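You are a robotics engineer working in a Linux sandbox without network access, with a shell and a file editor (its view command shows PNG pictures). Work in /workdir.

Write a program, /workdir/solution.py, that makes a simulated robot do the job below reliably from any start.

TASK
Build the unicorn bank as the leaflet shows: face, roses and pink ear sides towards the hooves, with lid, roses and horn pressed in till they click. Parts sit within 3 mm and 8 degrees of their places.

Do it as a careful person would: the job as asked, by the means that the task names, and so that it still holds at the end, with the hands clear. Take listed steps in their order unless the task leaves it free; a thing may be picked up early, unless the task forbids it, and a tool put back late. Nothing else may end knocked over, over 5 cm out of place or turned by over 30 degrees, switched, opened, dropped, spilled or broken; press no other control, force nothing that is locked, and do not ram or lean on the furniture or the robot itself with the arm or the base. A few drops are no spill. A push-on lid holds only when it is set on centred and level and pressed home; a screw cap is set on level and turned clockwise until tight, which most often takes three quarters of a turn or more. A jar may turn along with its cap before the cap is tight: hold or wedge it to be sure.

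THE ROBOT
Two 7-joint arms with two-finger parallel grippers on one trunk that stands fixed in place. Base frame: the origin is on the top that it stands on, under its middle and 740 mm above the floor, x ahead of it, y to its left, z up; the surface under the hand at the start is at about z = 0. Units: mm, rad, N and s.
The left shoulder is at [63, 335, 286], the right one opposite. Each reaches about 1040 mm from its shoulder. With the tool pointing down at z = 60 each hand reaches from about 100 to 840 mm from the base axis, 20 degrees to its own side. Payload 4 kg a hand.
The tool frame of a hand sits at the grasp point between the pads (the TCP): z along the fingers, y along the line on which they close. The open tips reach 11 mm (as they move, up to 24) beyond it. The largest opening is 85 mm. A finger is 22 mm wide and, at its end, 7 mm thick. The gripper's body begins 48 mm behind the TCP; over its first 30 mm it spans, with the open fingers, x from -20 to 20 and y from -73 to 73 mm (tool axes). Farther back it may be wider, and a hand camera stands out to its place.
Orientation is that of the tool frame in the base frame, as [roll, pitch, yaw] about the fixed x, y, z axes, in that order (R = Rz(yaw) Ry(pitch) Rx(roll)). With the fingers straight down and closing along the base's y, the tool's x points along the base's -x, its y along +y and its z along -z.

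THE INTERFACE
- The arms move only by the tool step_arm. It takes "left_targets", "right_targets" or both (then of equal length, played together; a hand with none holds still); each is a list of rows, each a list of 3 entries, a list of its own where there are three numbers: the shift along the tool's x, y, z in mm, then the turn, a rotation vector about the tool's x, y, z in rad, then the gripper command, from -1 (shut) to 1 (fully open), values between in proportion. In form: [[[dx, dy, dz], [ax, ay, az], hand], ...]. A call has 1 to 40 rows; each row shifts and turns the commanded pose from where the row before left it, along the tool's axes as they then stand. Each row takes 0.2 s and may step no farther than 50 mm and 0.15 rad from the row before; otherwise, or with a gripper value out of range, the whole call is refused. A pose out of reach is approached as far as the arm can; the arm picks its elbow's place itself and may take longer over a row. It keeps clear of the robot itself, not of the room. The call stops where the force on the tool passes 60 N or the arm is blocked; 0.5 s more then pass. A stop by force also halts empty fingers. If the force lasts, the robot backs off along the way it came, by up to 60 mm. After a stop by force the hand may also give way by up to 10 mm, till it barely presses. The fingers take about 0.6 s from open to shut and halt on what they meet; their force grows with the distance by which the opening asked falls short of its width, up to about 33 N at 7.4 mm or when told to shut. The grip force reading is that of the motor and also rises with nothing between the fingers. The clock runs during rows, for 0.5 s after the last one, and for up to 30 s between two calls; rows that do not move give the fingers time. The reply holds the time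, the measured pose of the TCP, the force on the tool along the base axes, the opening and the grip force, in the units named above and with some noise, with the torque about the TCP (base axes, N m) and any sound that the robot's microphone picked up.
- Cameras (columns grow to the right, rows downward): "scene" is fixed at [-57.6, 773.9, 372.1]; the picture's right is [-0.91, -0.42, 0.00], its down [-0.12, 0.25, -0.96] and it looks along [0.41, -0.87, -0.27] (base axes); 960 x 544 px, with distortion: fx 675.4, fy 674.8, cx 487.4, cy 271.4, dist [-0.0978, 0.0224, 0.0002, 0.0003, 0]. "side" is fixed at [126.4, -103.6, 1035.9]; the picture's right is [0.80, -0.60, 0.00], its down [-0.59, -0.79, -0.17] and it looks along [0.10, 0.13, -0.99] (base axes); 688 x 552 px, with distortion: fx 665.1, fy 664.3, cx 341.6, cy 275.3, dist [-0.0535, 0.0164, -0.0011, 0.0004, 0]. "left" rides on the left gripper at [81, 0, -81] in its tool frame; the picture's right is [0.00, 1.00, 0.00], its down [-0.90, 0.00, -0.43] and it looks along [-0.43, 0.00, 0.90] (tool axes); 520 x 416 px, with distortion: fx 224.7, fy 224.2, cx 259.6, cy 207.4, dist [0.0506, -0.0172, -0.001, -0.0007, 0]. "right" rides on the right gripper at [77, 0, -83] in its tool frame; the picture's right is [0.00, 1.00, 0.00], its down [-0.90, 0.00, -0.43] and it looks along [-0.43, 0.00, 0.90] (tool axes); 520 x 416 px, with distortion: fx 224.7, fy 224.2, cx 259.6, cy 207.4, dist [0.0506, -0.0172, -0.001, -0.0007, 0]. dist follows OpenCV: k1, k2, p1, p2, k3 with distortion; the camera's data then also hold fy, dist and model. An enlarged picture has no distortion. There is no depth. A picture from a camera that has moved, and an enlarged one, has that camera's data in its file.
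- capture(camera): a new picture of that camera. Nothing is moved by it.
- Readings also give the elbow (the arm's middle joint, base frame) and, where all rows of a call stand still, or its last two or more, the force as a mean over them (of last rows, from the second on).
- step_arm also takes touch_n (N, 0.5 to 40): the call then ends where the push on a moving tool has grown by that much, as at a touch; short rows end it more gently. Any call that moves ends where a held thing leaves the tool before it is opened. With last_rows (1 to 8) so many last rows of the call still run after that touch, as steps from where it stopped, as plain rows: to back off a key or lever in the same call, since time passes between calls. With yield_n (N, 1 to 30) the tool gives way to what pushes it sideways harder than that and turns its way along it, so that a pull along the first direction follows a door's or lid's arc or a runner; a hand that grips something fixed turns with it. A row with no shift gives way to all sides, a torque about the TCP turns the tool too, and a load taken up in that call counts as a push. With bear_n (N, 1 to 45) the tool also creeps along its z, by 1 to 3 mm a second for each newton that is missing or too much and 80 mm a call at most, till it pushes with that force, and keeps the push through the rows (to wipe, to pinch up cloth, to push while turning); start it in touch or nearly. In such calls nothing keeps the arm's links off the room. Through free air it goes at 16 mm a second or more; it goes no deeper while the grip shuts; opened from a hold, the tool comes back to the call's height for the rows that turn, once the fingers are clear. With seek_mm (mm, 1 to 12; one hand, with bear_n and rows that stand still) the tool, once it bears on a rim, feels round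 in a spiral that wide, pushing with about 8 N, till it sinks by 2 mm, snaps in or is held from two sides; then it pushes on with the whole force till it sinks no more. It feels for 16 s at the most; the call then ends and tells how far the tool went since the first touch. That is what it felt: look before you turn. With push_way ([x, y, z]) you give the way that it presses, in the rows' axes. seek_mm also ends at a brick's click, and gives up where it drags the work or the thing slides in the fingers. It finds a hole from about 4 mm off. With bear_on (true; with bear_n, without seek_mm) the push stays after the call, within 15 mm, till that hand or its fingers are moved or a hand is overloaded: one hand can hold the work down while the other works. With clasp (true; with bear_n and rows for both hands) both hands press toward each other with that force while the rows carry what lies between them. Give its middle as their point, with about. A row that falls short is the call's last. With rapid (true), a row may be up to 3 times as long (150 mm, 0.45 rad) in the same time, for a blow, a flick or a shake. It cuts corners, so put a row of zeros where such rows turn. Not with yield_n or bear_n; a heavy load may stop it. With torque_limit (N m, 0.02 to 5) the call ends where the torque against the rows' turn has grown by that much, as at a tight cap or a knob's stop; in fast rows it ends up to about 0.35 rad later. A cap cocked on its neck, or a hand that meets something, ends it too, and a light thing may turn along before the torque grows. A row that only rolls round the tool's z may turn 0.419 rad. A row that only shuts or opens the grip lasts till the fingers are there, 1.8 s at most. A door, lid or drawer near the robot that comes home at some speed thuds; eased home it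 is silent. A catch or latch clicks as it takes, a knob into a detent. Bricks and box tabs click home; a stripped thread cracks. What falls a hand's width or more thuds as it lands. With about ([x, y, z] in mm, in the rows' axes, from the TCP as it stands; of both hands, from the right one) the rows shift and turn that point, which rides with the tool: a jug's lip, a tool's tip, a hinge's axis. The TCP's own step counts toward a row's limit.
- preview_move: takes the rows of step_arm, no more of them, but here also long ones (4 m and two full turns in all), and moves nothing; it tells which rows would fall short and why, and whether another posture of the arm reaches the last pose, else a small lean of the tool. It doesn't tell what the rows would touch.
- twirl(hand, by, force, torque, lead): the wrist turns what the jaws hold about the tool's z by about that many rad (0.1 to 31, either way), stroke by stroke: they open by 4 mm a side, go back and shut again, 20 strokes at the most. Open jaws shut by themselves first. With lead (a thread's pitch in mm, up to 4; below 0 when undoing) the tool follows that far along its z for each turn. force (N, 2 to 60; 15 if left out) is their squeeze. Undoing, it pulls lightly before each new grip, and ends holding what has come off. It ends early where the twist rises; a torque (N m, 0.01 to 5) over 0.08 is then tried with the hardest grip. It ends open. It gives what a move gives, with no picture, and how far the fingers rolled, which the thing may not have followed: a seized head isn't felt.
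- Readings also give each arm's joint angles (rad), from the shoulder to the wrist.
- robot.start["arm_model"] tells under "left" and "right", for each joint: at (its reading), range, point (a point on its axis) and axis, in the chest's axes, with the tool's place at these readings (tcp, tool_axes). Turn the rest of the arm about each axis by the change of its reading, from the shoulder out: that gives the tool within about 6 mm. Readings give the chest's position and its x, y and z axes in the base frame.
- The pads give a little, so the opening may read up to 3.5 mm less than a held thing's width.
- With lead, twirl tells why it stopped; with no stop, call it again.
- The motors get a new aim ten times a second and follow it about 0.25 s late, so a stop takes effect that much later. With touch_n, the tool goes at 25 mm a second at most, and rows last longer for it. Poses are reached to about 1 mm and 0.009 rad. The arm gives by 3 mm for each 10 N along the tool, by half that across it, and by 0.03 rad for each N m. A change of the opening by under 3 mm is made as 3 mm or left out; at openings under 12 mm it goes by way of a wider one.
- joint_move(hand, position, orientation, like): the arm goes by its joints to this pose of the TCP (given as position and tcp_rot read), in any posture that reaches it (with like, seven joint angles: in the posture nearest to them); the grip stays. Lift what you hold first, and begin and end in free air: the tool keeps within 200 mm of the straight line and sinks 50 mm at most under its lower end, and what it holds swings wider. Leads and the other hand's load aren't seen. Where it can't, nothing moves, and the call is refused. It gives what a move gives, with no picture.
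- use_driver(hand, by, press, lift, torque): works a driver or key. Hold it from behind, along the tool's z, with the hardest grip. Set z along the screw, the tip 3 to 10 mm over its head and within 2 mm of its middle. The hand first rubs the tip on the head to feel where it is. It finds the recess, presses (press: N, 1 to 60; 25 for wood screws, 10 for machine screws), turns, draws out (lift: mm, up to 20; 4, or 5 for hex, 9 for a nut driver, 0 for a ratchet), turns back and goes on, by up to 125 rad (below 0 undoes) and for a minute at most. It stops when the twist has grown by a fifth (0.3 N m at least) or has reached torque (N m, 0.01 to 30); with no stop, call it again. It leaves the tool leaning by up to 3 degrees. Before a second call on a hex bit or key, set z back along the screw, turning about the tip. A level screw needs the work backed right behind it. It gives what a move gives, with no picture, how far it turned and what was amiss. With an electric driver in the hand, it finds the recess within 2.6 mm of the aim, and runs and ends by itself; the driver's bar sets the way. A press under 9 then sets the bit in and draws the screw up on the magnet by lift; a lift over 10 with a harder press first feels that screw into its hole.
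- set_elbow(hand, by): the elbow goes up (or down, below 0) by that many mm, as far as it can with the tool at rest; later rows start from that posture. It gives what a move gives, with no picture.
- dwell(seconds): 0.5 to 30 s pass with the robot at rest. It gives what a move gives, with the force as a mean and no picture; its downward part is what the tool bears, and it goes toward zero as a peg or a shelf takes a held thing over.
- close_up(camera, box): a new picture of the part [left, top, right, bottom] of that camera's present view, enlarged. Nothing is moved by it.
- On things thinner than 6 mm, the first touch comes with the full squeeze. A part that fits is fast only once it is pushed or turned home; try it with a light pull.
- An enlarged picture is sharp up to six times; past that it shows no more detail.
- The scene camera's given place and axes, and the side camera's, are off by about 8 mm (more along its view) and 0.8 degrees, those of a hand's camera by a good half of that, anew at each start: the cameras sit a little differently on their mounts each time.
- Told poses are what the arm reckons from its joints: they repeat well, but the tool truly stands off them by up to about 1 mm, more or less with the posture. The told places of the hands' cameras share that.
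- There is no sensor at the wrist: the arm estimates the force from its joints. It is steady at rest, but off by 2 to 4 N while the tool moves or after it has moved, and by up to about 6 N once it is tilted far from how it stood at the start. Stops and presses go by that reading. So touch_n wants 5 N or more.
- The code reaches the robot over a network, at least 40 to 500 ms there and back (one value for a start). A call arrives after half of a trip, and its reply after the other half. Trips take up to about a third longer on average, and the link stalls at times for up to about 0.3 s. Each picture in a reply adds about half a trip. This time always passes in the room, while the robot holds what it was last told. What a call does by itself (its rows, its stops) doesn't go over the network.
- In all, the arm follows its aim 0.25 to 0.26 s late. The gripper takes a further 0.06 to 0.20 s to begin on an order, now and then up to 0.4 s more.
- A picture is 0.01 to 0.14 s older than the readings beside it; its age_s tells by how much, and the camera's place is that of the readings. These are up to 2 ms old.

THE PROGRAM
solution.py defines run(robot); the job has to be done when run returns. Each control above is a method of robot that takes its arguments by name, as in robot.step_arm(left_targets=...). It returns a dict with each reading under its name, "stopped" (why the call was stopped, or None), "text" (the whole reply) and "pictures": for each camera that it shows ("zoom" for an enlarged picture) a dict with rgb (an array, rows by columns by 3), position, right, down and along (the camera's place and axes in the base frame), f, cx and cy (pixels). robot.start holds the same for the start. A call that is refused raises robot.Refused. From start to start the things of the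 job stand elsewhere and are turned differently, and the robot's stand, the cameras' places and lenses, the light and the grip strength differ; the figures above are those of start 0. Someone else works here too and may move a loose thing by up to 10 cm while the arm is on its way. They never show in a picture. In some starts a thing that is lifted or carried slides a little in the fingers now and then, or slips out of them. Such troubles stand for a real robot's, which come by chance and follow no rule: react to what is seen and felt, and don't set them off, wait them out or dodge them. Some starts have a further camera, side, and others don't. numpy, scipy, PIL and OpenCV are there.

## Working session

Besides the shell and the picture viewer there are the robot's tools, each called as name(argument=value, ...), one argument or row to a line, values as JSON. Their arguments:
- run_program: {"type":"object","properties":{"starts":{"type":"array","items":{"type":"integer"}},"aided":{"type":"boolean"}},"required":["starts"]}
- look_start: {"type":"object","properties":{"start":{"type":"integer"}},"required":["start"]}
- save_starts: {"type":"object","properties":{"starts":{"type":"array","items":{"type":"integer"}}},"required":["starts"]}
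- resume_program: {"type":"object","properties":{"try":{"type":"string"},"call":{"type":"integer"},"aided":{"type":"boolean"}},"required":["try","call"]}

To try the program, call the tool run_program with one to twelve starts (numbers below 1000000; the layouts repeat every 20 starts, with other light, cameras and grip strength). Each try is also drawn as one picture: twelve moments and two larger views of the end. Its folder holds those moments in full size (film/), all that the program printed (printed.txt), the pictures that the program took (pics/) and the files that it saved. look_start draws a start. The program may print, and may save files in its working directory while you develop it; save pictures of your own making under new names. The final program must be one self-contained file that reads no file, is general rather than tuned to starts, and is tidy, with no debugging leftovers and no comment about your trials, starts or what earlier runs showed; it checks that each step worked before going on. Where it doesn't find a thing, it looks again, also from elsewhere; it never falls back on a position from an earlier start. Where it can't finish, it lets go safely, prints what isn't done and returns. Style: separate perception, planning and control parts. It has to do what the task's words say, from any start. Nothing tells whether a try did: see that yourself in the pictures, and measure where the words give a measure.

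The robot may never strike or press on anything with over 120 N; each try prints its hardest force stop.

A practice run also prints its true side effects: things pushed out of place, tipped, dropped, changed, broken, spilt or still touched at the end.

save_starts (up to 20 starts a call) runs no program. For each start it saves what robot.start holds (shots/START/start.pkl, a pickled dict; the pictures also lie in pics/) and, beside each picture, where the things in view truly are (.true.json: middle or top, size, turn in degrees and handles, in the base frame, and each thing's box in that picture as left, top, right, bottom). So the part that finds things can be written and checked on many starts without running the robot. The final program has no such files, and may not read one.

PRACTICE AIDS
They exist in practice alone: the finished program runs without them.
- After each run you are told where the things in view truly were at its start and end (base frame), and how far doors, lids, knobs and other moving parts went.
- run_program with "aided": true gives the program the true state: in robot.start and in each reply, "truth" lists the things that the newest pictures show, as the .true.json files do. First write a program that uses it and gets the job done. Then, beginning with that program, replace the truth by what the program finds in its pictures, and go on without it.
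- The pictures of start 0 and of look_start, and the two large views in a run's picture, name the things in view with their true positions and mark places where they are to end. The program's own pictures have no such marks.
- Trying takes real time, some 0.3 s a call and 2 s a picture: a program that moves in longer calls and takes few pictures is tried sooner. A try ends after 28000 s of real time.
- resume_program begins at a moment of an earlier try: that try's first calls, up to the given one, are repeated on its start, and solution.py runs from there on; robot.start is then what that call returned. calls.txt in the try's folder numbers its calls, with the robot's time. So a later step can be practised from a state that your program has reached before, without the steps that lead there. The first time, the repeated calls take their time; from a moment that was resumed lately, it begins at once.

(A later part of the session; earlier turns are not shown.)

```bash
cd /workdir && cat src/e_routes.py src/g_control.py
```

```text
# ======================================================================================
# Planning: where a hand can work, and how it gets there
# ======================================================================================

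def hand_costs(tools, opening, solids, lift):
    """The cost of tight places for a hand that comes straight down on each tool pose."""
    costs = np.zeros(len(tools))
    for spheres, heights, weight in ((HAND_BODY, (0, lift / 2, lift), 4.0),
                                     (finger_points(opening), (0, 5, 12, 24, 45), 2.0)):
        fit = np.isfinite(costs)
        if not fit.any():
            break
        least = np.min([gaps(carried(raised(tools[fit], height), spheres), solids, 10).min(1)
                        for height in heights], axis=0)
        costs[fit] += np.where(least > 0, weight / (np.abs(least) + 0.7), np.inf)
    return costs


def posture_costs(arm, tools, solids, lift):
    """For each tool pose: the postures at that height above it, and what working so costs."""
    costs, ends = np.repeat(0.8 * arm.SWIVELS ** 2, 4), []
    for height in (0, lift):
        poses = raised(tools, height)
        postures, elbows, slack = arm.postures(poses)
        wrists = poses[:, None, :3, 3] - arm.lengths[2] * poses[:, None, :3, 2]
        clear = gaps(limb_spheres(arm, elbows[:, ::4], wrists), solids).min(-1).repeat(4, 1)
        slack = np.minimum(slack, np.minimum(postures[..., 3] - 0.3, np.abs(postures[..., 5])))
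        costs = costs + np.where((slack > 0.06) & (clear > 0),
                                 0.1 / (np.abs(slack) + 1e-3) + 6 / (np.abs(clear) + 10), np.inf)
        ends.append(postures)
    return ends[1], np.where(np.abs(ends[1] - ends[0]).max(-1) < 0.9, costs, np.inf)


def site_costs(arm, tools, opening, solids, lift):
    """What it costs this arm to work at each tool pose; infinite where it can't."""
    costs = posture_costs(arm, tools, solids, lift)[1].min(1)
    fit = np.isfinite(costs)
    if fit.any():
        costs[fit] += hand_costs(tools[fit], opening, solids + column_of(arm), lift)
    return costs


def stride(a, b):
    """How far apart two postures are; a roll of the wrist counts for little."""
    return norm((a - b) * [1, 1.5, 0.7, 1.5, 0.7, 1, 0.3])


class Router:
    """Finds a chain of postures between which an arm can move by its joints."""

    def __init__(self, arm, solids, opening, load):
        self.arm, self.solids = arm, solids
        tips = grid((0,), (-opening / 2 - 5, opening / 2 + 5), (-30, -10, 10))
        self.spheres = np.vstack([HAND_BODY + [0, 0, 0, 8], as_spheres(tips, 30),
                                  as_spheres(np.reshape(load, (-1, 3)), 15)])

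    def clearance(self, postures):
        tools, elbows, wrists = self.arm.place(postures)
        hand = carried(tools, self.spheres)
        upper_arm = line_of(self.arm.shoulder, elbows, np.linspace(0, 1, 7), 55)
        own = norm(hand[:, None, :, :3] - upper_arm[:, :, None, :3]) - hand[:, None, :, 3] - 55
        return np.min([gaps(hand, self.solids + column_of(self.arm)).min(1), own.min((1, 2)),
                       gaps(limb_spheres(self.arm, elbows, wrists), self.solids).min(1)], axis=0)

    def passable(self, a, b):
        """Whether the straight move is clear, or at least no tighter than its ends."""
        postures = np.linspace(a, b, int(np.abs(a - b).max() / 0.05) + 3)
        clear = self.clearance(postures)
        fading = np.minimum(np.linspace(2, 0, len(postures)), 1)
        return np.all(clear > np.minimum(min(clear[0], 0) * fading,
                                         min(clear[-1], 0) * fading[::-1]) - 2)

    def aside_costs(self, start, tools):
        """What it costs to go straight from a posture to each of some tool poses close by."""
        postures, costs = posture_costs(self.arm, tools, self.solids, 0)
        strides = stride(postures, start)
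        costs = np.where(strides < 1.0, 0.5 * costs + strides, np.inf)
        clear = self.clearance(postures[np.arange(len(tools)), costs.argmin(1)])
        return np.where(clear > min(self.clearance(start[None])[0], 0) - 1, costs.min(1), np.inf)

    def detours(self, start, goal):
        """Postures to go by: above and behind the direct way, and in front of the shoulder."""
        direct = np.linspace(start, goal, 4)
        tools = self.arm.place(direct)[0]
        front = self.arm.shoulder * [1, 0.7, 0] + [230, 0, 320]
        stops = [(posture, shifted(tool, shift)) for posture, tool in zip(direct, tools)
                 for shift in ((0, 0, 70), (0, 0, 170), (80, 0, 110), (-70, 0, 10), (-80, 0, 110),
                               (-120, 0, -10), (-150, 0, 60))]
        stops += [(posture, frame(turn(Z * yaw) @ DOWN, front)) for posture in (start, goal)
                  for yaw in np.arange(4) * np.pi / 2]
        postures, _, slack = self.arm.postures(np.array([tool for _, tool in stops]))
        strides = stride(postures, np.array([near for near, _ in stops])[:, None])
        best = np.where(slack > 0.1, strides, np.inf).argmin(1)
        postures = postures[np.arange(len(stops)), best]
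        return postures[(self.arm.slack(postures) > 0.1) & (self.clearance(postures) > 0)]

    def route(self, start, goal):
        """The postures after the start, or None."""
        if self.passable(start, goal):
            return self.in_legs([start, goal])
        nodes = [start, goal, *self.detours(start, goal)]
        queue, reached = [(0.0, 0.0, [0])], set()
        while queue:
            _, length, path = heapq.heappop(queue)
            if path[-1] in reached or len(path) > 1 and not self.passable(nodes[path[-2]],
                                                                          nodes[path[-1]]):
                continue
            if path[-1] == 1:
                return self.in_legs([nodes[index] for index in path])
            reached.add(path[-1])
            for index, node in enumerate(nodes):
                so_far = length + stride(nodes[path[-1]], node) + 0.3
                heapq.heappush(queue, (so_far + stride(node, goal), so_far, path + [index]))
        return None

    def in_legs(self, postures):
        """Halve the moves on which the tool would swing wide or sink."""
        legs = []
        for a, b in zip(postures, postures[1:]):
            places = self.arm.place(np.linspace(a, b, 9))[0][:, :3, 3]
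            swings = norm(places - np.linspace(places[0], places[-1], 9)).max() > 110
            sinks = places[:, 2].min() < places[[0, -1], 2].min() - 25
            legs += self.in_legs([a, (a + b) / 2, b]) if swings or sinks else [b]
        return legs


def routes_to(router, start, tools, costs, opening, lift, near):
    """The best of some tool poses, each with a route to the height above it.

    From there the arm can come straight down on the pose with its fingers at that opening.
    """
    arm, solids = router.arm, router.solids
    postures, working = posture_costs(arm, tools, solids, lift)
    working = working + 0.35 * stride(postures, start)
    costs = costs + working.min(1)
    fit = np.isfinite(costs)
    if fit.any():
        costs[fit] += hand_costs(tools[fit], opening, near + column_of(arm), lift)
    for index in costs.argsort()[:6]:
        for choice in working[index].argsort()[:2]:
            if np.isfinite(costs[index] + working[index, choice]):
                goal = arm.exact(postures[index, choice], raised(tools[index], lift))
                route = router.route(start, goal)
                if route:
                    yield tools[index], route
# ======================================================================================
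# Control
# ======================================================================================

SHORTFALL = 4.3                         # an opening so much too small presses with about 15 N


class Rig:
    """The robot: its newest readings and its two hands."""

    def __init__(self, robot):
        self.robot = robot
        self.readings = dict(robot.start)
        self.hands = [Hand(self, side) for side in ("left", "right")]
        self.clicks = 0                 # how many snaps the microphone has picked up

    def call(self, control, **arguments):
        try:
            reply = getattr(self.robot, control)(**arguments)
        except self.robot.Refused as refusal:
            raise Refusal(f"{control} was refused: {refusal}") from refusal
        self.readings.update(reply)
        self.clicks += any(sound in str(reply.get("heard")) for sound in ("snap", "click"))
        return reply


class Hand:
    """One arm with its gripper and its camera."""

    def __init__(self, rig, side):
        self.rig, self.side = rig, side
        start = rig.readings
        chest = frame(np.transpose(start["chest axes"]), start["chest position"])
        self.arm = Arm(start["arm_model"][side], chest)
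        self.camera = Camera(start["pictures"][side], self.pose)
        self.aim = self.pose            # the commanded pose, from which rows count
        self.asked = self.opening       # the commanded opening
        self.hover = None               # the height from which the hand has come down
        self.trail = []                 # the postures from which it has travelled
        self.held = None                # the name of the part in the fingers
        self.grip = None                # that part's pose in the tool's frame
        self.span = None                # the openings with which it is handled

    def reading(self, name):
        return np.array(self.rig.readings[f"{self.side}_{name}"], float)

    @property
    def pose(self):
        return frame(Rotation.from_euler("xyz", self.reading("tcp_rot")).as_matrix(),
                     self.reading("position"))

    @property
    def opening(self):
        return float(self.reading("grip_width"))

    @property
    def force(self):
        return self.reading("wrist_force")

    @property
    def posture(self):
        return self.reading("joint angles")

    @property
    def other(self):
        return next(hand for hand in self.rig.hands if hand is not self)

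    def play(self, steps, **options):
        """Run rows of (shift, turn) at the commanded opening."""
        command = float(np.clip(2 * self.asked / MAX_OPENING - 1, -1, 1))
        rows = [[list(map(float, shift)), list(map(float, spin)), command] for shift, spin in steps]
        return self.rig.call("step_arm", **{f"{self.side}_targets": rows}, **options)

    def move(self, goal, pace=30.0, **options):
        """Go straight to a pose by so many mm a row; tells whether nothing stopped the hand."""
        way = difference(self.aim, goal)
        count = int(min(40, max(norm(way[:3]) / pace, norm(way[3:]) / 0.1) + 1))
        spin = self.aim[:3, :3].T @ way[3:] / count
        steps = [((self.aim[:3, :3] @ turn(spin * row)).T @ way[:3] / count, spin)
                 for row in range(count)]
        reply = self.play(steps, **options)
        self.aim = self.pose if reply["stopped"] else goal
        if "out of reach" in reply["text"]:
            self.swing_to(self.posture, self.pose)
            raise OutOfReach(f"the {self.side} arm came to the end of its reach")
        return not reply["stopped"]

    def shift(self, way, pace=30.0, **options):
        return self.move(shifted(self.aim, way), pace, **options)

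    def rest(self, rows=3, **options):
        return self.play([((0, 0, 0), (0, 0, 0))] * rows, **options)

    def set_opening(self, opening):
        if opening != self.asked:
            self.asked = opening
            self.rest(1)

    def squeeze(self, first):
        """Shut on a part only a little further than its width, trying an opening first."""
        for opening in np.arange(first, 0, -SHORTFALL):
            self.set_opening(opening)
            if self.grips():
                break
        width = self.opening
        if abs(width - SHORTFALL - self.asked) > 0.7:
            self.set_opening(width + 3)
            self.set_opening(max(0, width - SHORTFALL))

    def grips(self):
        return self.opening > self.asked + 1

    def swing_to(self, posture, pose=None):
        """Move by the joints; a move that is refused is tried in halves."""
        pose = self.arm.place(posture)[0] if pose is None else pose
        try:
            reply = self.rig.call(
                "joint_move", hand=self.side, position=pose[:3, 3].tolist(), like=posture.tolist(),
                orientation=Rotation.from_matrix(pose[:3, :3]).as_euler("xyz").tolist())
        except Refusal:
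            if stride(self.posture, posture) < 0.3:
                raise
            self.swing_to((self.posture + posture) / 2)
            return self.swing_to(posture, pose)
        self.aim = self.pose if reply["stopped"] else pose
        if reply["stopped"]:
            raise Trouble(f"the {self.side} arm stopped on its way: {reply['stopped']}")

    def follow(self, route, goal):
        """Go through a chain of postures, the last of which is at the goal."""
        for posture in route[:-1]:
            self.swing_to(posture)
        self.swing_to(route[-1], goal)

    def picture(self, box, of=None):
        """An enlarged picture; what the hand holds blocks it, unless it is a picture of that."""
        reply = self.rig.call("close_up", camera=self.side, box=box)
        blockers = [(hand.pose @ pose, boxes) for hand in self.rig.hands
                    for pose, boxes in hand.blockers(of)]
        return View(reply["pictures"]["zoom"], self.camera, self.pose, blockers)

    def load(self):
        """The solids of the held part, in the tool's frame."""
        return [] if self.held is None else placed(self.grip, SHAPES[kind_of(self.held)])

    def blockers(self, of=None):
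        return [(np.eye(4), finger_boxes(self.opening))] + \
            [boxes_of(solid) for solid in self.load() if of != self.held]

    def look_at(self, point, radius, of=None):
        """A picture of a ball round that point."""
        axes = (self.pose @ self.camera.mount)[:3, :3]
        return self.picture(self.camera.box(self.pose, circle(radius, count=8) @ axes.T + point), of)

    def obstacles(self, room, without=()):
        return room.solids((self.held, *without)) + arm_solids(self.other.arm, self.other.posture)

    def router(self, room):
        load = [] if self.held is None else surface_points(self.load())
        return Router(self.arm, self.obstacles(room), self.opening, load)

    def travel(self, room, tools, costs=0.0, lift=0.0, opening=None, among=()):
        """Go to the height above the best of some tool poses, and return that pose.

        The fingers may come down among the named things.
        """
        router, self.hover = self.router(room), None
        for _ in range(3):
            start = self.posture
            for tool, route in routes_to(router, start, tools, costs, opening or self.opening,
                                         lift, self.obstacles(room, among)):
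                try:
                    self.trail += [start, *route[:-1]]
                    self.follow(route, raised(tool, lift))
                    self.hover = self.aim[2, 3]
                    return tool
                except Refusal:
                    if stride(start, self.posture) > 0.05:
                        break
            else:
                break
        raise OutOfReach(f"no clear way for the {self.side} hand")

    def retrace(self, room):
        """Go back to the last posture of its trail that is still in reach."""
        router = self.router(room)
        while self.trail:
            posture = self.trail.pop()
            if stride(self.posture, posture) > 0.1 and router.passable(self.posture, posture):
                return self.follow(router.in_legs([self.posture, posture]), None)
        raise OutOfReach(f"the {self.side} hand has no way out")

    def line_up(self, goal, height, within=0.5):
        """Come down to a height above a pose, and take out what the joints leave off."""
        goal, offset = raised(goal, height), np.zeros(6)
        for _ in range(2):
            if not (self.move(raised(nudged(goal, offset), 8), 10, touch_n=12)
                    and self.shift(-8 * Z, 2.7, touch_n=8)):
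                raise Trouble(f"the {self.side} hand met something on its way down")
            error = difference(self.pose, goal)
            if norm(error[:2]) < within and norm(error[3:]) < within / 50:
                break
            offset += error * 0.9

    def leave(self):
        """Go straight back up to where the hand came down from, slowly at first."""
        for most, pace in ((12, 3), (100, 15), (100, 15)):
            if self.hover is not None and self.hover - self.aim[2, 3] > 3:
                self.shift(min(most, self.hover - self.aim[2, 3]) * Z, pace)
        self.hover = None
```

```bash
cd /workdir && sed -n 1,330p src/h_job.py
```

```text
# ======================================================================================
# The job: keeping track of the things
# ======================================================================================

SMALL_PARTS = ["pink", "blue", "yellow", *EAR_SLOTS, "horn"]
PARTS = ["sleeve", "lid", *SMALL_PARTS]

# Where the hands survey the table from: (side, x, y, yaw in degrees).  Three stations
# cover it; the others look behind things.
STATIONS = [("right", 310, -250, 0), ("left", 310, 80, 0), ("left", 310, 300, 0),
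            ("right", 360, -60, 60), ("right", 380, -380, -40), ("left", 360, 200, -70),
            ("left", 240, -20, 180), ("right", 240, -250, 180), ("left", 330, 480, 30)]
STATION_HEIGHT, PARKING = 380, {"left": (250, 560, 400), "right": (300, -440, 400)}


class Scout:
    """Takes the hand cameras to the things, and keeps the room up to date."""

    def __init__(self, rig, room):
        self.rig, self.room = rig, room
        self.parked = set()
        self.fallen = set()             # the ears that may have left their stands
        self.misled = []                # (name, place) where a thing was sought in vain

    def park(self, hand):
        for _ in range(12):
            if hand in self.parked:
                return
            try:
                hand.travel(self.room, upright_tools(PARKING[hand.side], range(0, 360, 30)))
                self.parked.add(hand)
            except OutOfReach:
                hand.retrace(self.room)
        raise OutOfReach(f"the {hand.side} hand can't get out of the way")

    def engage(self, hand):
        """Make room for this hand."""
        self.park(hand.other)
        self.parked.discard(hand)

    def loose(self):
        held = [hand.held for hand in self.rig.hands]
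        return [name for name in PARTS if name not in self.room.built + held]

    def past_things(self, view, name):
        """The view with all but the boards and the named part taken to block it."""
        unseen = [name, "board", "rack", *(hand.held for hand in self.rig.hands)]
        margin = 3 if view.camera.calibrated else 8
        return view.past(map(boxes_of, self.room.things(unseen)), margin)

    def letdowns(self, name, place):
        """How often a thing was sought in vain at about that place."""
        return sum(norm((place - spot)[:2]) < 20 for other, spot in self.misled if other == name)

    # ---- the whole table ----

    def survey(self, wanted):
        """Look over the table until the cup, the boards and the wanted parts are found."""
        views, missing = [], {"cup", *wanted}
        for name in self.fallen & set(wanted):
            self.room.poses.pop(name, None)
        for count, (side, x, y, yaw) in enumerate(STATIONS, 1):
            hand = self.rig.hands[side == "right"]
            turned = np.arange(-30, 31, 10)
            try:
                self.engage(hand)
                hand.travel(self.room, upright_tools((x, y, STATION_HEIGHT), yaw + turned),
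                            np.abs(turned) / 30)
            except OutOfReach:
                continue
            width, height = hand.camera.size
            views += [hand.picture([int(left * width), 0, int((left + 0.6) * width),
                                    int(0.6 * height)]) for left in (0, 0.4)]
            for name in self.fallen & set(wanted) - set(self.room.poses):
                self.seek_ear(hand, name, views[-2:], 0.75 if count <= 3 else 0.55)
            if count >= 3:
                missing = {"cup", *wanted} - self.read(views)
                missing |= {"rack", "leaflet"} - set(self.room.poses)
                if not missing:
                    return
        self.fallen -= missing
        raise Trouble(f"not found on the table: {', '.join(sorted(missing))}")

    def seek_ear(self, hand, name, views, least):
        """Enlarge the white patches in some views of this hand until one is a fallen ear."""
        tried = []
        for blob in [blob for view in views for blob in ear_blobs(self.past_things(view, name))]:
            if len(tried) < 8 and all(norm(blob.place - place) > 15 for place in tried):
                tried.append(blob.place)
                fit = find_fallen_ear(self.past_things(hand.look_at(blob.place, 45), name))
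                if fit.support > least + 0.1 * self.letdowns(name, middle_of(name, fit.pose)):
                    self.accept(name, fit, least)
                    return

    def read(self, views):
        """Take into the room what some views of the table show, and return the names."""
        room, loose = self.room, self.loose()
        found = {**find_boards(views), "leaflet": find_leaflet(views)}
        found = {name: pose for name, pose in found.items() if pose is not None}
        model = sleeved_outline if "sleeve" in room.built else foot_outline
        cup = best_fit(find_cup(view, model) for view in views)
        if cup.support > 0.4:
            room.move_bank("cup", raised(cup.pose, -cup.pose[2, 3]))
            found["cup"] = room.poses["cup"]
        fits = {}
        if "sleeve" in loose:
            fits["sleeve"] = best_fit(find_sleeve(view, found.get("cup")) for view in views)
        if "lid" in loose:
            fits["lid"] = best_fit(find_lid(view, frame(place=20 * Z)) for view in views)
        found.update({name: fit.pose for name, fit in fits.items() if fit.support > 0.4})
        if "rack" in found:
            found.update({name: found["rack"] @ frame(place=place)
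                          for name, place in EAR_STANDS.items()
                          if name in loose and name not in self.fallen})
        found.update({name: room.poses[name] for name in self.fallen & set(room.poses)})
        for name in set(loose) - set(found):
            room.poses.pop(name, None)
        room.poses.update(found)
        for name in ("horn", *ROSE_HOLES):
            pose = self.spot(views, name) if name in loose else None
            if pose is not None:
                room.poses[name] = found[name] = pose
        return set(found)

    def spot(self, views, name):
        """A rough pose for a rose or the horn where most views have a patch of it, or None."""
        sights = [(view, blob) for view in views
                  for blob in peg_blobs(self.past_things(view, name), name, 0)]
        if not sights:
            return None
        places = np.array([blob.place for _, blob in sights])
        votes = (norm(places[:, None] - places) < 25).sum(1)
        doubts = [norm(view.eye - blob.place) / 1000 + 10 * self.letdowns(name, blob.place)
                  for view, blob in sights]
        view, blob = sights[np.argmax(votes - doubts)]
        axis = long_axis(view, blob)[1] if name == "horn" else Z
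        return axis_frame(blob.place - EXTENTS[kind_of(name)][0] * axis, axis)

    # ---- one thing at a time ----

    def look(self, hand, name, span, rate, margin=0):
        """A picture of a thing from the side that rate(tools, directions) finds cheapest."""
        point = middle_of(name, self.room.poses[name])
        others = self.room.built if name in self.room.built else [name]
        tools, lines, costs = viewpoints(hand.camera, point, span, self.room.solids(others))
        hand.travel(self.room, tools, costs + rate(tools, lines))
        return hand.look_at(point, EXTENTS[kind_of(name)][1] + margin)

    def accept(self, name, fit, least):
        if fit.support < least:
            self.misled.append((name, middle_of(name, self.room.poses[name])))
            raise Lost(f"the {title(name)} is not where it was seen")
        if name in self.room.built:
            self.room.move_bank(name, fit.pose)
        else:
            self.room.poses[name] = fit.pose

    def calibrate(self, hand):
        """Find how a hand's camera sits on its mount, by looking at the lid from all round."""
        if hand.camera.calibrated:
            return
        sightings = []

        def rate(tools, lines):
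            used = [view.tool for view, _ in sightings]
            return (8 * np.maximum(0, angle_between(lines, Z) - 35 * DEG)
                    + 3 * crowding(tools[:, :3, 2], [tool[:3, 2] for tool in used], 45 * DEG)
                    + 2 * crowding(tools[:, :3, 1], [tool[:3, 1] for tool in used], 60 * DEG))

        for span in (210, 165, 210, 165, 190):
            view = self.look(hand, "lid", span, rate, 8)
            fit = find_lid(view, self.room.poses["lid"])
            self.accept("lid", fit, 0.5)
            sightings.append((view, fit.pose))
        lid = calibrate(hand.camera, sightings, LID_SEAT if "lid" in self.room.built else None)
        if lid is None:
            raise Trouble("the pictures of the lid do not agree")
        self.accept("lid", Fit(lid, 1), 0)

    def locate(self, hand, name):
        """Measure a loose part's pose from close by."""
        if name not in self.room.poses:
            raise Lost(f"the {title(name)} has not been seen")
        if name == "sleeve":
            self.locate_sleeve(hand)
        elif name == "lid":
            view = self.look(hand, name, 180, lambda _, lines: 3 * angle_between(lines, Z), 10)
            self.accept(name, find_lid(view, self.room.poses[name]), 0.5)
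        elif name in EAR_SLOTS:
            self.locate_ear(hand, name)
        else:
            self.look_again(hand, name, self.glance(hand, name))

    def locate_sleeve(self, hand):
        """Go round the sleeve until it is clear where its face is."""
        views, lead = [], None

        def rate(_, lines):
            pose, level = self.room.poses["sleeve"], lines * [1, 1, 0]
            earlier = [(view.eye - pose[:3, 3]) * [1, 1, 0] for view in views]
            side = 3 * angle_between(level, -pose[:3, 1]) + 3 * crowding(level, earlier, 30 * DEG) \
                if lead is not None else 3 * crowding(level, earlier, 110 * DEG)
            return side + 6 * np.abs(angle_between(lines, Z) - 42 * DEG)

        for _ in range(6):
            views.append(self.look(hand, "sleeve", 240, rate, 15))
            guess = self.room.poses["sleeve"]
            fit = best_fit(fit_outline(rim_outline, shifted(guess, shift), views[-1:],
                                       (5, 3, 2, 1, 0.6)) for shift in [np.zeros(3), *circle(5, count=5)])
            self.accept("sleeve", fit, 0.45)
            fit = fit_outline(sleeve_outline, fit.pose, views)
            if len(views) > 1 and distance(fit.pose, guess) > 3:
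                raise Trouble("the sleeve has moved")
            self.room.poses["sleeve"], lead = find_face(views, fit.pose)
            if lead and lead > CLEAR_LEAD:
                return
        raise Trouble("the sleeve's face does not show")

    def locate_ear(self, hand, name):
        """Look at an ear from its pink side if it should stand in a slot, else from above first."""
        room = self.room

        def from_front(_, lines):
            return 5 * angle_between(lines, ear_front(room.poses[name]))

        if name not in self.fallen:
            view = self.look(hand, name, 190, from_front, 14)
            fit = find_standing_ear(view, room.poses[name])
            if fit.support > 0.5:
                self.accept(name, fit, 0.5)
                return self.look_again(hand, name, view)
            self.fallen.add(name)
        first = self.look(hand, name, 190, lambda _, lines: 8 * angle_between(lines, Z), 14)
        self.accept(name, find_fallen_ear(self.past_things(first, name)), 0.5)
        before = first.eye - room.poses[name][:3, 3]
        second = self.look(hand, name, 180, lambda tools, lines: 0.4 * from_front(tools, lines)
                           + 6 * crowding(lines, [before], 50 * DEG), 18)
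        self.accept(name, refit_fallen_ear([first, second], room.poses[name]), 0.42)

    def glance(self, hand, name):
        """Find a rose or the horn in one picture from close by, and return that view."""
        floor = LID_SEAT * (self.room.poses[name][2, 3] > LID_SEAT - 20)
        view = self.look(hand, name, 190, lambda _, lines: 3 * angle_between(lines, Z), 20)
        patches = peg_blobs(self.past_things(view, name), name, floor)
        self.accept(name, best_fit(fit_peg_part(view, name, blob) for blob in patches), 0.35)
        return view

    def look_again(self, hand, name, first):
        """Refine a small part's pose with a second picture, from another side."""
        pose = self.room.poses[name]
        before = first.eye - pose[:3, 3]

        def rate(_, lines):
            oblique = np.abs(lines @ pose[:3, 2]) if is_turned(name) else -lines @ ear_front(pose)
            return 2 * oblique + 6 * crowding(lines, [before], 50 * DEG)

        views = [first, self.look(hand, name, 170, rate, 4)]
        guesses = [shifted(pose, unit(before) * depth) for depth in (0, -2, 2, -4, 4, -7, 7)]
        self.accept(name, best_fit(fit_outline(model_of(name, False), guess, views)
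                                   for guess in guesses), 0.4)

    def confirm(self, hand, name):
        """From just above a part, see that it is still there."""
        pose = self.room.poses[name]
        view = hand.look_at(middle_of(name, pose), EXTENTS[kind_of(name)][1])
        fit = fit_outline(model_of(name, name in self.fallen), pose, [view], (2, 1.2, 0.8, 0.6),
                          SLIDING)
        if fit.support < 0.3 or distance(fit.pose, pose) > 3:
            raise Trouble(f"the {title(name)} has moved")
        if name not in EAR_SLOTS:       # an ear may show only its edge from here
            self.room.poses[name] = fit.pose

    def measure_grip(self, hand):
        """See how the held part sits in the fingers."""
        name = hand.held
        if not hand.grips():
            raise Lost(f"the {title(name)} has left the fingers")
        if hand.span == SPANS["ear"]:   # the pads hide it, and they hold it straight
            return
        kind = kind_of(name)
        view = hand.look_at(middle_of(name, hand.pose @ hand.grip), EXTENTS[kind][1] + 4, name)
        fit = fit_held(view, name, view.tool @ hand.grip, hand.opening)
        if fit.support < 0.47:
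            raise BadGrip(f"the {title(name)} does not show in the fingers")
        hand.grip = inverse(view.tool) @ fit.pose

    # ---- the bank ----

    def track_bank(self, view, hooves_show=True):
        """Fit the bank as it stands so far."""
        room = self.room
        if "lid" in room.built:
            name, model, freedom = "lid", lid_model(room.filled()), LEVEL
        else:
            name, freedom = "cup", STANDING if hooves_show else UNTURNED
            model = sleeved_outline if "sleeve" in room.built else cup_outline
        guess = room.poses[name]
        fit = fit_outline(model, guess, [view], (3, 2, 1, 0.6, 0.6), freedom)
        if fit.support < 0.7:
            fit = best_fit([fit] + [
                fit_outline(model, shifted(guess, shift), [view], (4, 3, 2, 1, 0.6, 0.6), freedom)
                for shift in circle(5, count=6)])
        self.accept(name, fit, 0.45)

    def peek(self, hand):
        """Track the bank from a hand that hovers above it, looking past what it holds."""
        room, hover = self.room, hand.aim
        name = "lid" if "lid" in room.built else "cup"
        marks = np.vstack([circle(49, count=16), circle(25, count=8)] if name == "lid" else
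                          [circle(47, CUP_HEIGHT * Z, 16), *[HOOVES * 1.1 + 9 * Z] * 4])
        tools, costs = peeks(hand.camera, hover, apply(room.poses[name], marks), hand.blockers())
        costs += hand.router(room).aside_costs(hand.posture, tools)
        if np.isfinite(costs.min()) and not hand.move(tools[costs.argmin()]):
            raise Trouble(f"the {hand.side} hand was stopped above the bank")
        view = hand.look_at(middle_of(name, room.poses[name]), EXTENTS[name][1])
        hand.move(hover)
        self.track_bank(view, hooves_show=False)

    def view_bank(self, hand, side=0):
        """Track the bank from above the hooves, to one side if asked, and return the view."""
        name = "lid" if "lid" in self.room.built else "cup"
        front = self.room.poses["cup"][:3, :3] @ unit([0.5 * side, -0.65, 1])
        return self.look(hand, name, 200 if name == "lid" else 260,
                         lambda _, lines: 6 * angle_between(lines, front), 8)


def title(name):
    return f"{name} rose" if name in ROSE_HOLES else name
```

```bash
cd /workdir && sed -n 330,620p src/h_job.py
```

```text
# ======================================================================================
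# The job: building
# ======================================================================================

ATTEMPTS, START_LINE = 10, 345.0
CLICKING = ["lid", *ROSE_HOLES, "horn"]
GAP, PECKS = 2.5, 16                    # a seat is tried from so high, and so many times at most
PRESSES = (18, 8)                       # the steps (N) by which a push grows until a part clicks


class Builder:
    """Fetches each part, sets it in, checks it and presses it home."""

    def __init__(self, robot):
        self.rig, self.room = Rig(robot), Room()
        self.scout = Scout(self.rig, self.room)
        self.clicked = set()
        self.done = set()

    def build(self):
        for hand in self.rig.hands:     # out from under whatever stands ahead
            hand.shift(min(0, START_LINE - hand.pose[0, 3]) * X)
        self.scout.survey(["sleeve", "lid"])
        for name in ("sleeve", "lid"):
            if not self.persist(name):
                return
        for hand in self.rig.hands:
            with contextlib.suppress(Trouble):
                self.prepare(hand)
        self.scout.survey([])
        for _ in range(2):
            for name in SMALL_PARTS:
                if name not in self.done and not self.persist(name):
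                    self.empty_hands()
            with contextlib.suppress(Trouble):
                self.check(self.nearer_hand("cup"), self.room.filled())
            if self.done == set(PARTS):
                break

    def prepare(self, hand):
        self.scout.engage(hand)
        self.scout.calibrate(hand)

    def nearer_hand(self, name):
        pose = self.room.poses.get(name, np.eye(4))
        return self.rig.hands[int(pose[1, 3] < -30)]

    def holder(self):
        return next((hand for hand in self.rig.hands if hand.held), None)

    def persist(self, name):
        """Work on one part until it is done, recovering from what goes wrong."""
        trouble, switched = None, False
        for _ in range(ATTEMPTS):
            try:
                self.recover(name, trouble)
                nearer = self.nearer_hand(name)
                self.advance(self.holder() or (nearer.other if switched else nearer), name)
                self.done.add(name)
                return True
            except Trouble as error:
                print(f"{title(name)}: {error}")
                trouble = error
                switched ^= isinstance(trouble, OutOfReach) and not self.holder()
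                self.withdraw()
        return False

    def recover(self, name, trouble):
        """Look afresh for what is lost, or lay down what can't be set in as it is held."""
        if isinstance(trouble, Lost):
            self.scout.survey([name] if name in self.scout.loose() else [])
            if self.holder():
                self.scout.engage(self.holder())
        elif isinstance(trouble, (BadGrip, OutOfReach)) and self.holder():
            self.lay_down(self.holder())

    def advance(self, hand, name):
        """Do what is still to be done for one part."""
        self.prepare(hand)
        if name not in self.room.built:
            if hand.held is None:
                self.fetch(hand, name)
            self.set_in(hand, name)
        self.check(hand, [name])
        if name in CLICKING and name not in self.clicked:
            self.press(hand, name)

    def withdraw(self):
        """Take the hands up from the work, and note what they have lost."""
        for hand in self.rig.hands:
            if hand.held and not hand.grips():
                self.room.poses.pop(hand.held, None)
                self.scout.fallen |= {hand.held} & set(EAR_SLOTS)
                hand.held = None
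            with contextlib.suppress(Trouble):
                hand.leave()

    def empty_hands(self):
        if self.holder():
            self.scout.engage(self.holder())
            self.lay_down(self.holder())

    # ---- taking ----

    def fetch(self, hand, name):
        """Take a part so that it can be set in; it may have to be laid afresh first."""
        room = self.room
        for _ in range(4):
            if name in room.poses and name in SMALL_PARTS:
                for other in set(self.scout.loose()) & set(room.poses) - {name}:
                    if distance(room.poses[other], room.poses[name]) < 85 and is_turned(other):
                        with contextlib.suppress(Trouble):
                            self.scout.glance(hand, other)
            self.scout.locate(hand, name)
            solids = hand.obstacles(room, [name])
            grasps = building_grasps(hand.arm, room, solids, name)
            if grasps is not None:
                return self.pick(hand, name, grasps)
            grasps = shifting_grasps(hand.arm, room, solids, name)
            if grasps is None:
                break
            self.pick(hand, name, grasps)
            self.lay_down(hand)
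        raise OutOfReach(f"the {hand.side} hand has no grasp for it")

    def pick(self, hand, name, grasps):
        room, span = self.room, grasps.span
        hand.set_opening(span.wide)
        tool = hand.travel(room, room.poses[name] @ grasps.poses, grasps.costs, HOVER, among=[name])
        grasp = inverse(room.poses[name]) @ tool
        self.scout.confirm(hand, name)
        tool = room.poses[name] @ grasp
        hand.line_up(tool, 10, 0.7)
        by_edges = name in EAR_SLOTS and span != SPANS["ear"]       # then down to what it lies on
        if (not hand.shift(-(14 if by_edges else 10) * Z, 1.3 if by_edges else 2, touch_n=6)
                and hand.pose[2, 3] > tool[2, 3] + 1.5):
            raise Trouble("the fingers met something beside it")
        if is_turned(name) or by_edges:
            hand.squeeze(span.tight)
        else:
            hand.set_opening(span.tight)
        hand.rest(2)
        if not hand.grips() or hand.opening > span.wide - 2:
            width = hand.opening
            hand.set_opening(span.wide)
            raise Trouble(f"the fingers shut to {width:.1f} mm")
        hand.held, hand.grip, hand.span = name, inverse(hand.pose) @ room.poses[name], span
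        self.clicked.discard(name)
        hand.leave()

    # ---- putting ----

    def let_go(self, hand, opening):
        self.room.poses[hand.held] = hand.pose @ hand.grip
        hand.set_opening(opening)
        hand.held = None
        hand.rest(2)
        hand.leave()

    def lay_down(self, hand):
        """Lay the held part on bare table, the way it is best taken."""
        tools, costs = resting_tools(hand.arm, self.room, hand.obstacles(self.room), hand.held,
                                     hand.grip, hand.span.wide)
        tool = hand.travel(self.room, tools, costs, HOVER, hand.span.wide)
        if hand.move(raised(tool, 20), 10, touch_n=8):
            hand.move(tool, 1.5, touch_n=5)
        if not hand.grips():
            raise Lost("it has left the fingers")
        self.scout.fallen |= {hand.held} & set(EAR_SLOTS)
        self.let_go(hand, hand.span.wide)

    def set_in(self, hand, name):
        """Lower the held part into the bank, and let it go once it is in."""
        room = self.room
        self.scout.measure_grip(hand)
        for _ in range(3):
            planned, (poses, costs) = hand.grip, seatings(room, name, 10)
            tool = hand.travel(room, poses @ inverse(planned), costs, lift_at_bank(name),
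                               hand.span.loose)
            proud = (tool @ planned)[2, 3] - room.seat(name)[2, 3]
            self.scout.peek(hand)
            self.scout.measure_grip(hand)
            slide = difference(planned, hand.grip)
            if norm(slide[:3]) < 1.5 and norm(slide[3:]) < 4 * DEG:
                break
        seat = raised(room.seat(name), proud)
        if is_turned(name):
            seat = spun_like(seat, hand.pose @ hand.grip)
        tool, depth = seat @ inverse(hand.grip), ENTRIES[kind_of(name)][0] - proud
        if name in EAR_SLOTS:
            tool = self.sound(hand, tool, depth)
        clicks = self.rig.clicks
        self.insert(hand, tool, depth)
        self.let_go(hand, hand.span.loose)
        room.poses[name] = room.seat(name)
        room.built.append(name)
        self.scout.fallen.discard(name)
        if self.rig.clicks > clicks:
            self.clicked.add(name)

    def sound(self, hand, tool, depth):
        """Correct a tool pose for how far the held ear sticks out, by touching the bare lid."""
        hand.line_up(shifted(tool, 5 * self.room.poses["lid"][:3, 1]), depth + 14, 1.0)
        if hand.shift(-20 * Z, 1.2, touch_n=5):
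            raise BadGrip("it does not reach the lid")
        rise = hand.pose[2, 3] - tool[2, 3] - depth
        hand.shift(5 * Z, 3)
        return raised(tool, rise)

    def insert(self, hand, tool, depth):
        """Feel for the way down to a tool pose at which the held part is that deep in."""
        name, misses = hand.held, []
        shift = next_peck(tool, name, misses)
        hand.line_up(shifted(tool, shift), depth + GAP)
        above = shifted(hand.aim, -shift)
        while not self.peck(hand, tool, depth):
            misses.append(difference(tool, hand.pose)[:3])
            if len(misses) == (PECKS // 2 if name in EAR_SLOTS else PECKS):
                raise BadGrip("it does not go in")
            above[2, 3] = max(above[2, 3], hand.pose[2, 3] + GAP - 0.5)
            hand.shift((above[2, 3] - hand.aim[2, 3]) * Z, 3)
            hand.move(shifted(above, next_peck(tool, name, misses)), 3)

    def peck(self, hand, tool, depth):
        """Lower the held part from just above its seat; tells whether it went in."""
        height, opening = hand.pose[2, 3] - tool[2, 3], hand.opening
        goal = raised(hand.aim, -height)
        entered = hand.shift((max(0, depth - 4.5) - height) * Z, 0.8, touch_n=5)
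        if entered or hand.opening > opening + 0.3:     # a soft part spreads as its fit takes
            hand.move(goal, 3, touch_n=8)
        if not hand.grips():
            raise Lost("it has left the fingers")
        return depth - (hand.pose[2, 3] - tool[2, 3]) > max(2.5, depth / 4)

    def check(self, hand, names):
        """See that some parts sit where they belong; those that don't count as loose again."""
        room, doubtful = self.room, list(names)
        self.scout.engage(hand)
        hand.set_opening(MAX_OPENING)
        for side in (0, -1, 1):
            view = self.scout.view_bank(hand, side)
            if "lid" not in names:
                self.scout.track_bank(view)
            for name in list(doubtful):
                pose = seen_in_seat(view, name, room.seat(name))
                if pose is not None:
                    room.poses[name] = levelled(pose)
                    doubtful.remove(name)
            if not doubtful:
                return
        room.built = [name for name in room.built if name not in doubtful]
        self.done -= set(doubtful)
        raise Trouble(f"not in its place: {', '.join(map(title, doubtful))}")

    def press(self, hand, name):
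        """Press on a part with shut fingertips until it clicks."""
        hand.set_opening(0)
        tool = hand.travel(self.room, pressing_tools(self.room, name), 0, 40)
        clicks = self.rig.clicks
        hand.line_up(tool, 8, 1.0)
        goal = raised(hand.aim, -28)
        for force in PRESSES:
            if self.rig.clicks == clicks:
                hand.move(goal, 1.3, touch_n=force)
        hand.leave()
        if self.rig.clicks == clicks:
            raise Trouble("it did not click")
        self.clicked.add(name)

    def finish(self):
        """Lay down what is still held, take the hands clear and tell what is left to do."""
        self.withdraw()
        with contextlib.suppress(Trouble):
            self.empty_hands()
        for hand in self.rig.hands:
            with contextlib.suppress(Trouble):
                self.scout.park(hand)
        left = [title(name) for name in PARTS if name not in self.done]
        print(f"Not done: {', '.join(left)}." if left else "The unicorn bank is built.")


def run(robot):
    builder = Builder(robot)
    try:
        builder.build()
    except Trouble as trouble:
        print(trouble)
    builder.finish()
```

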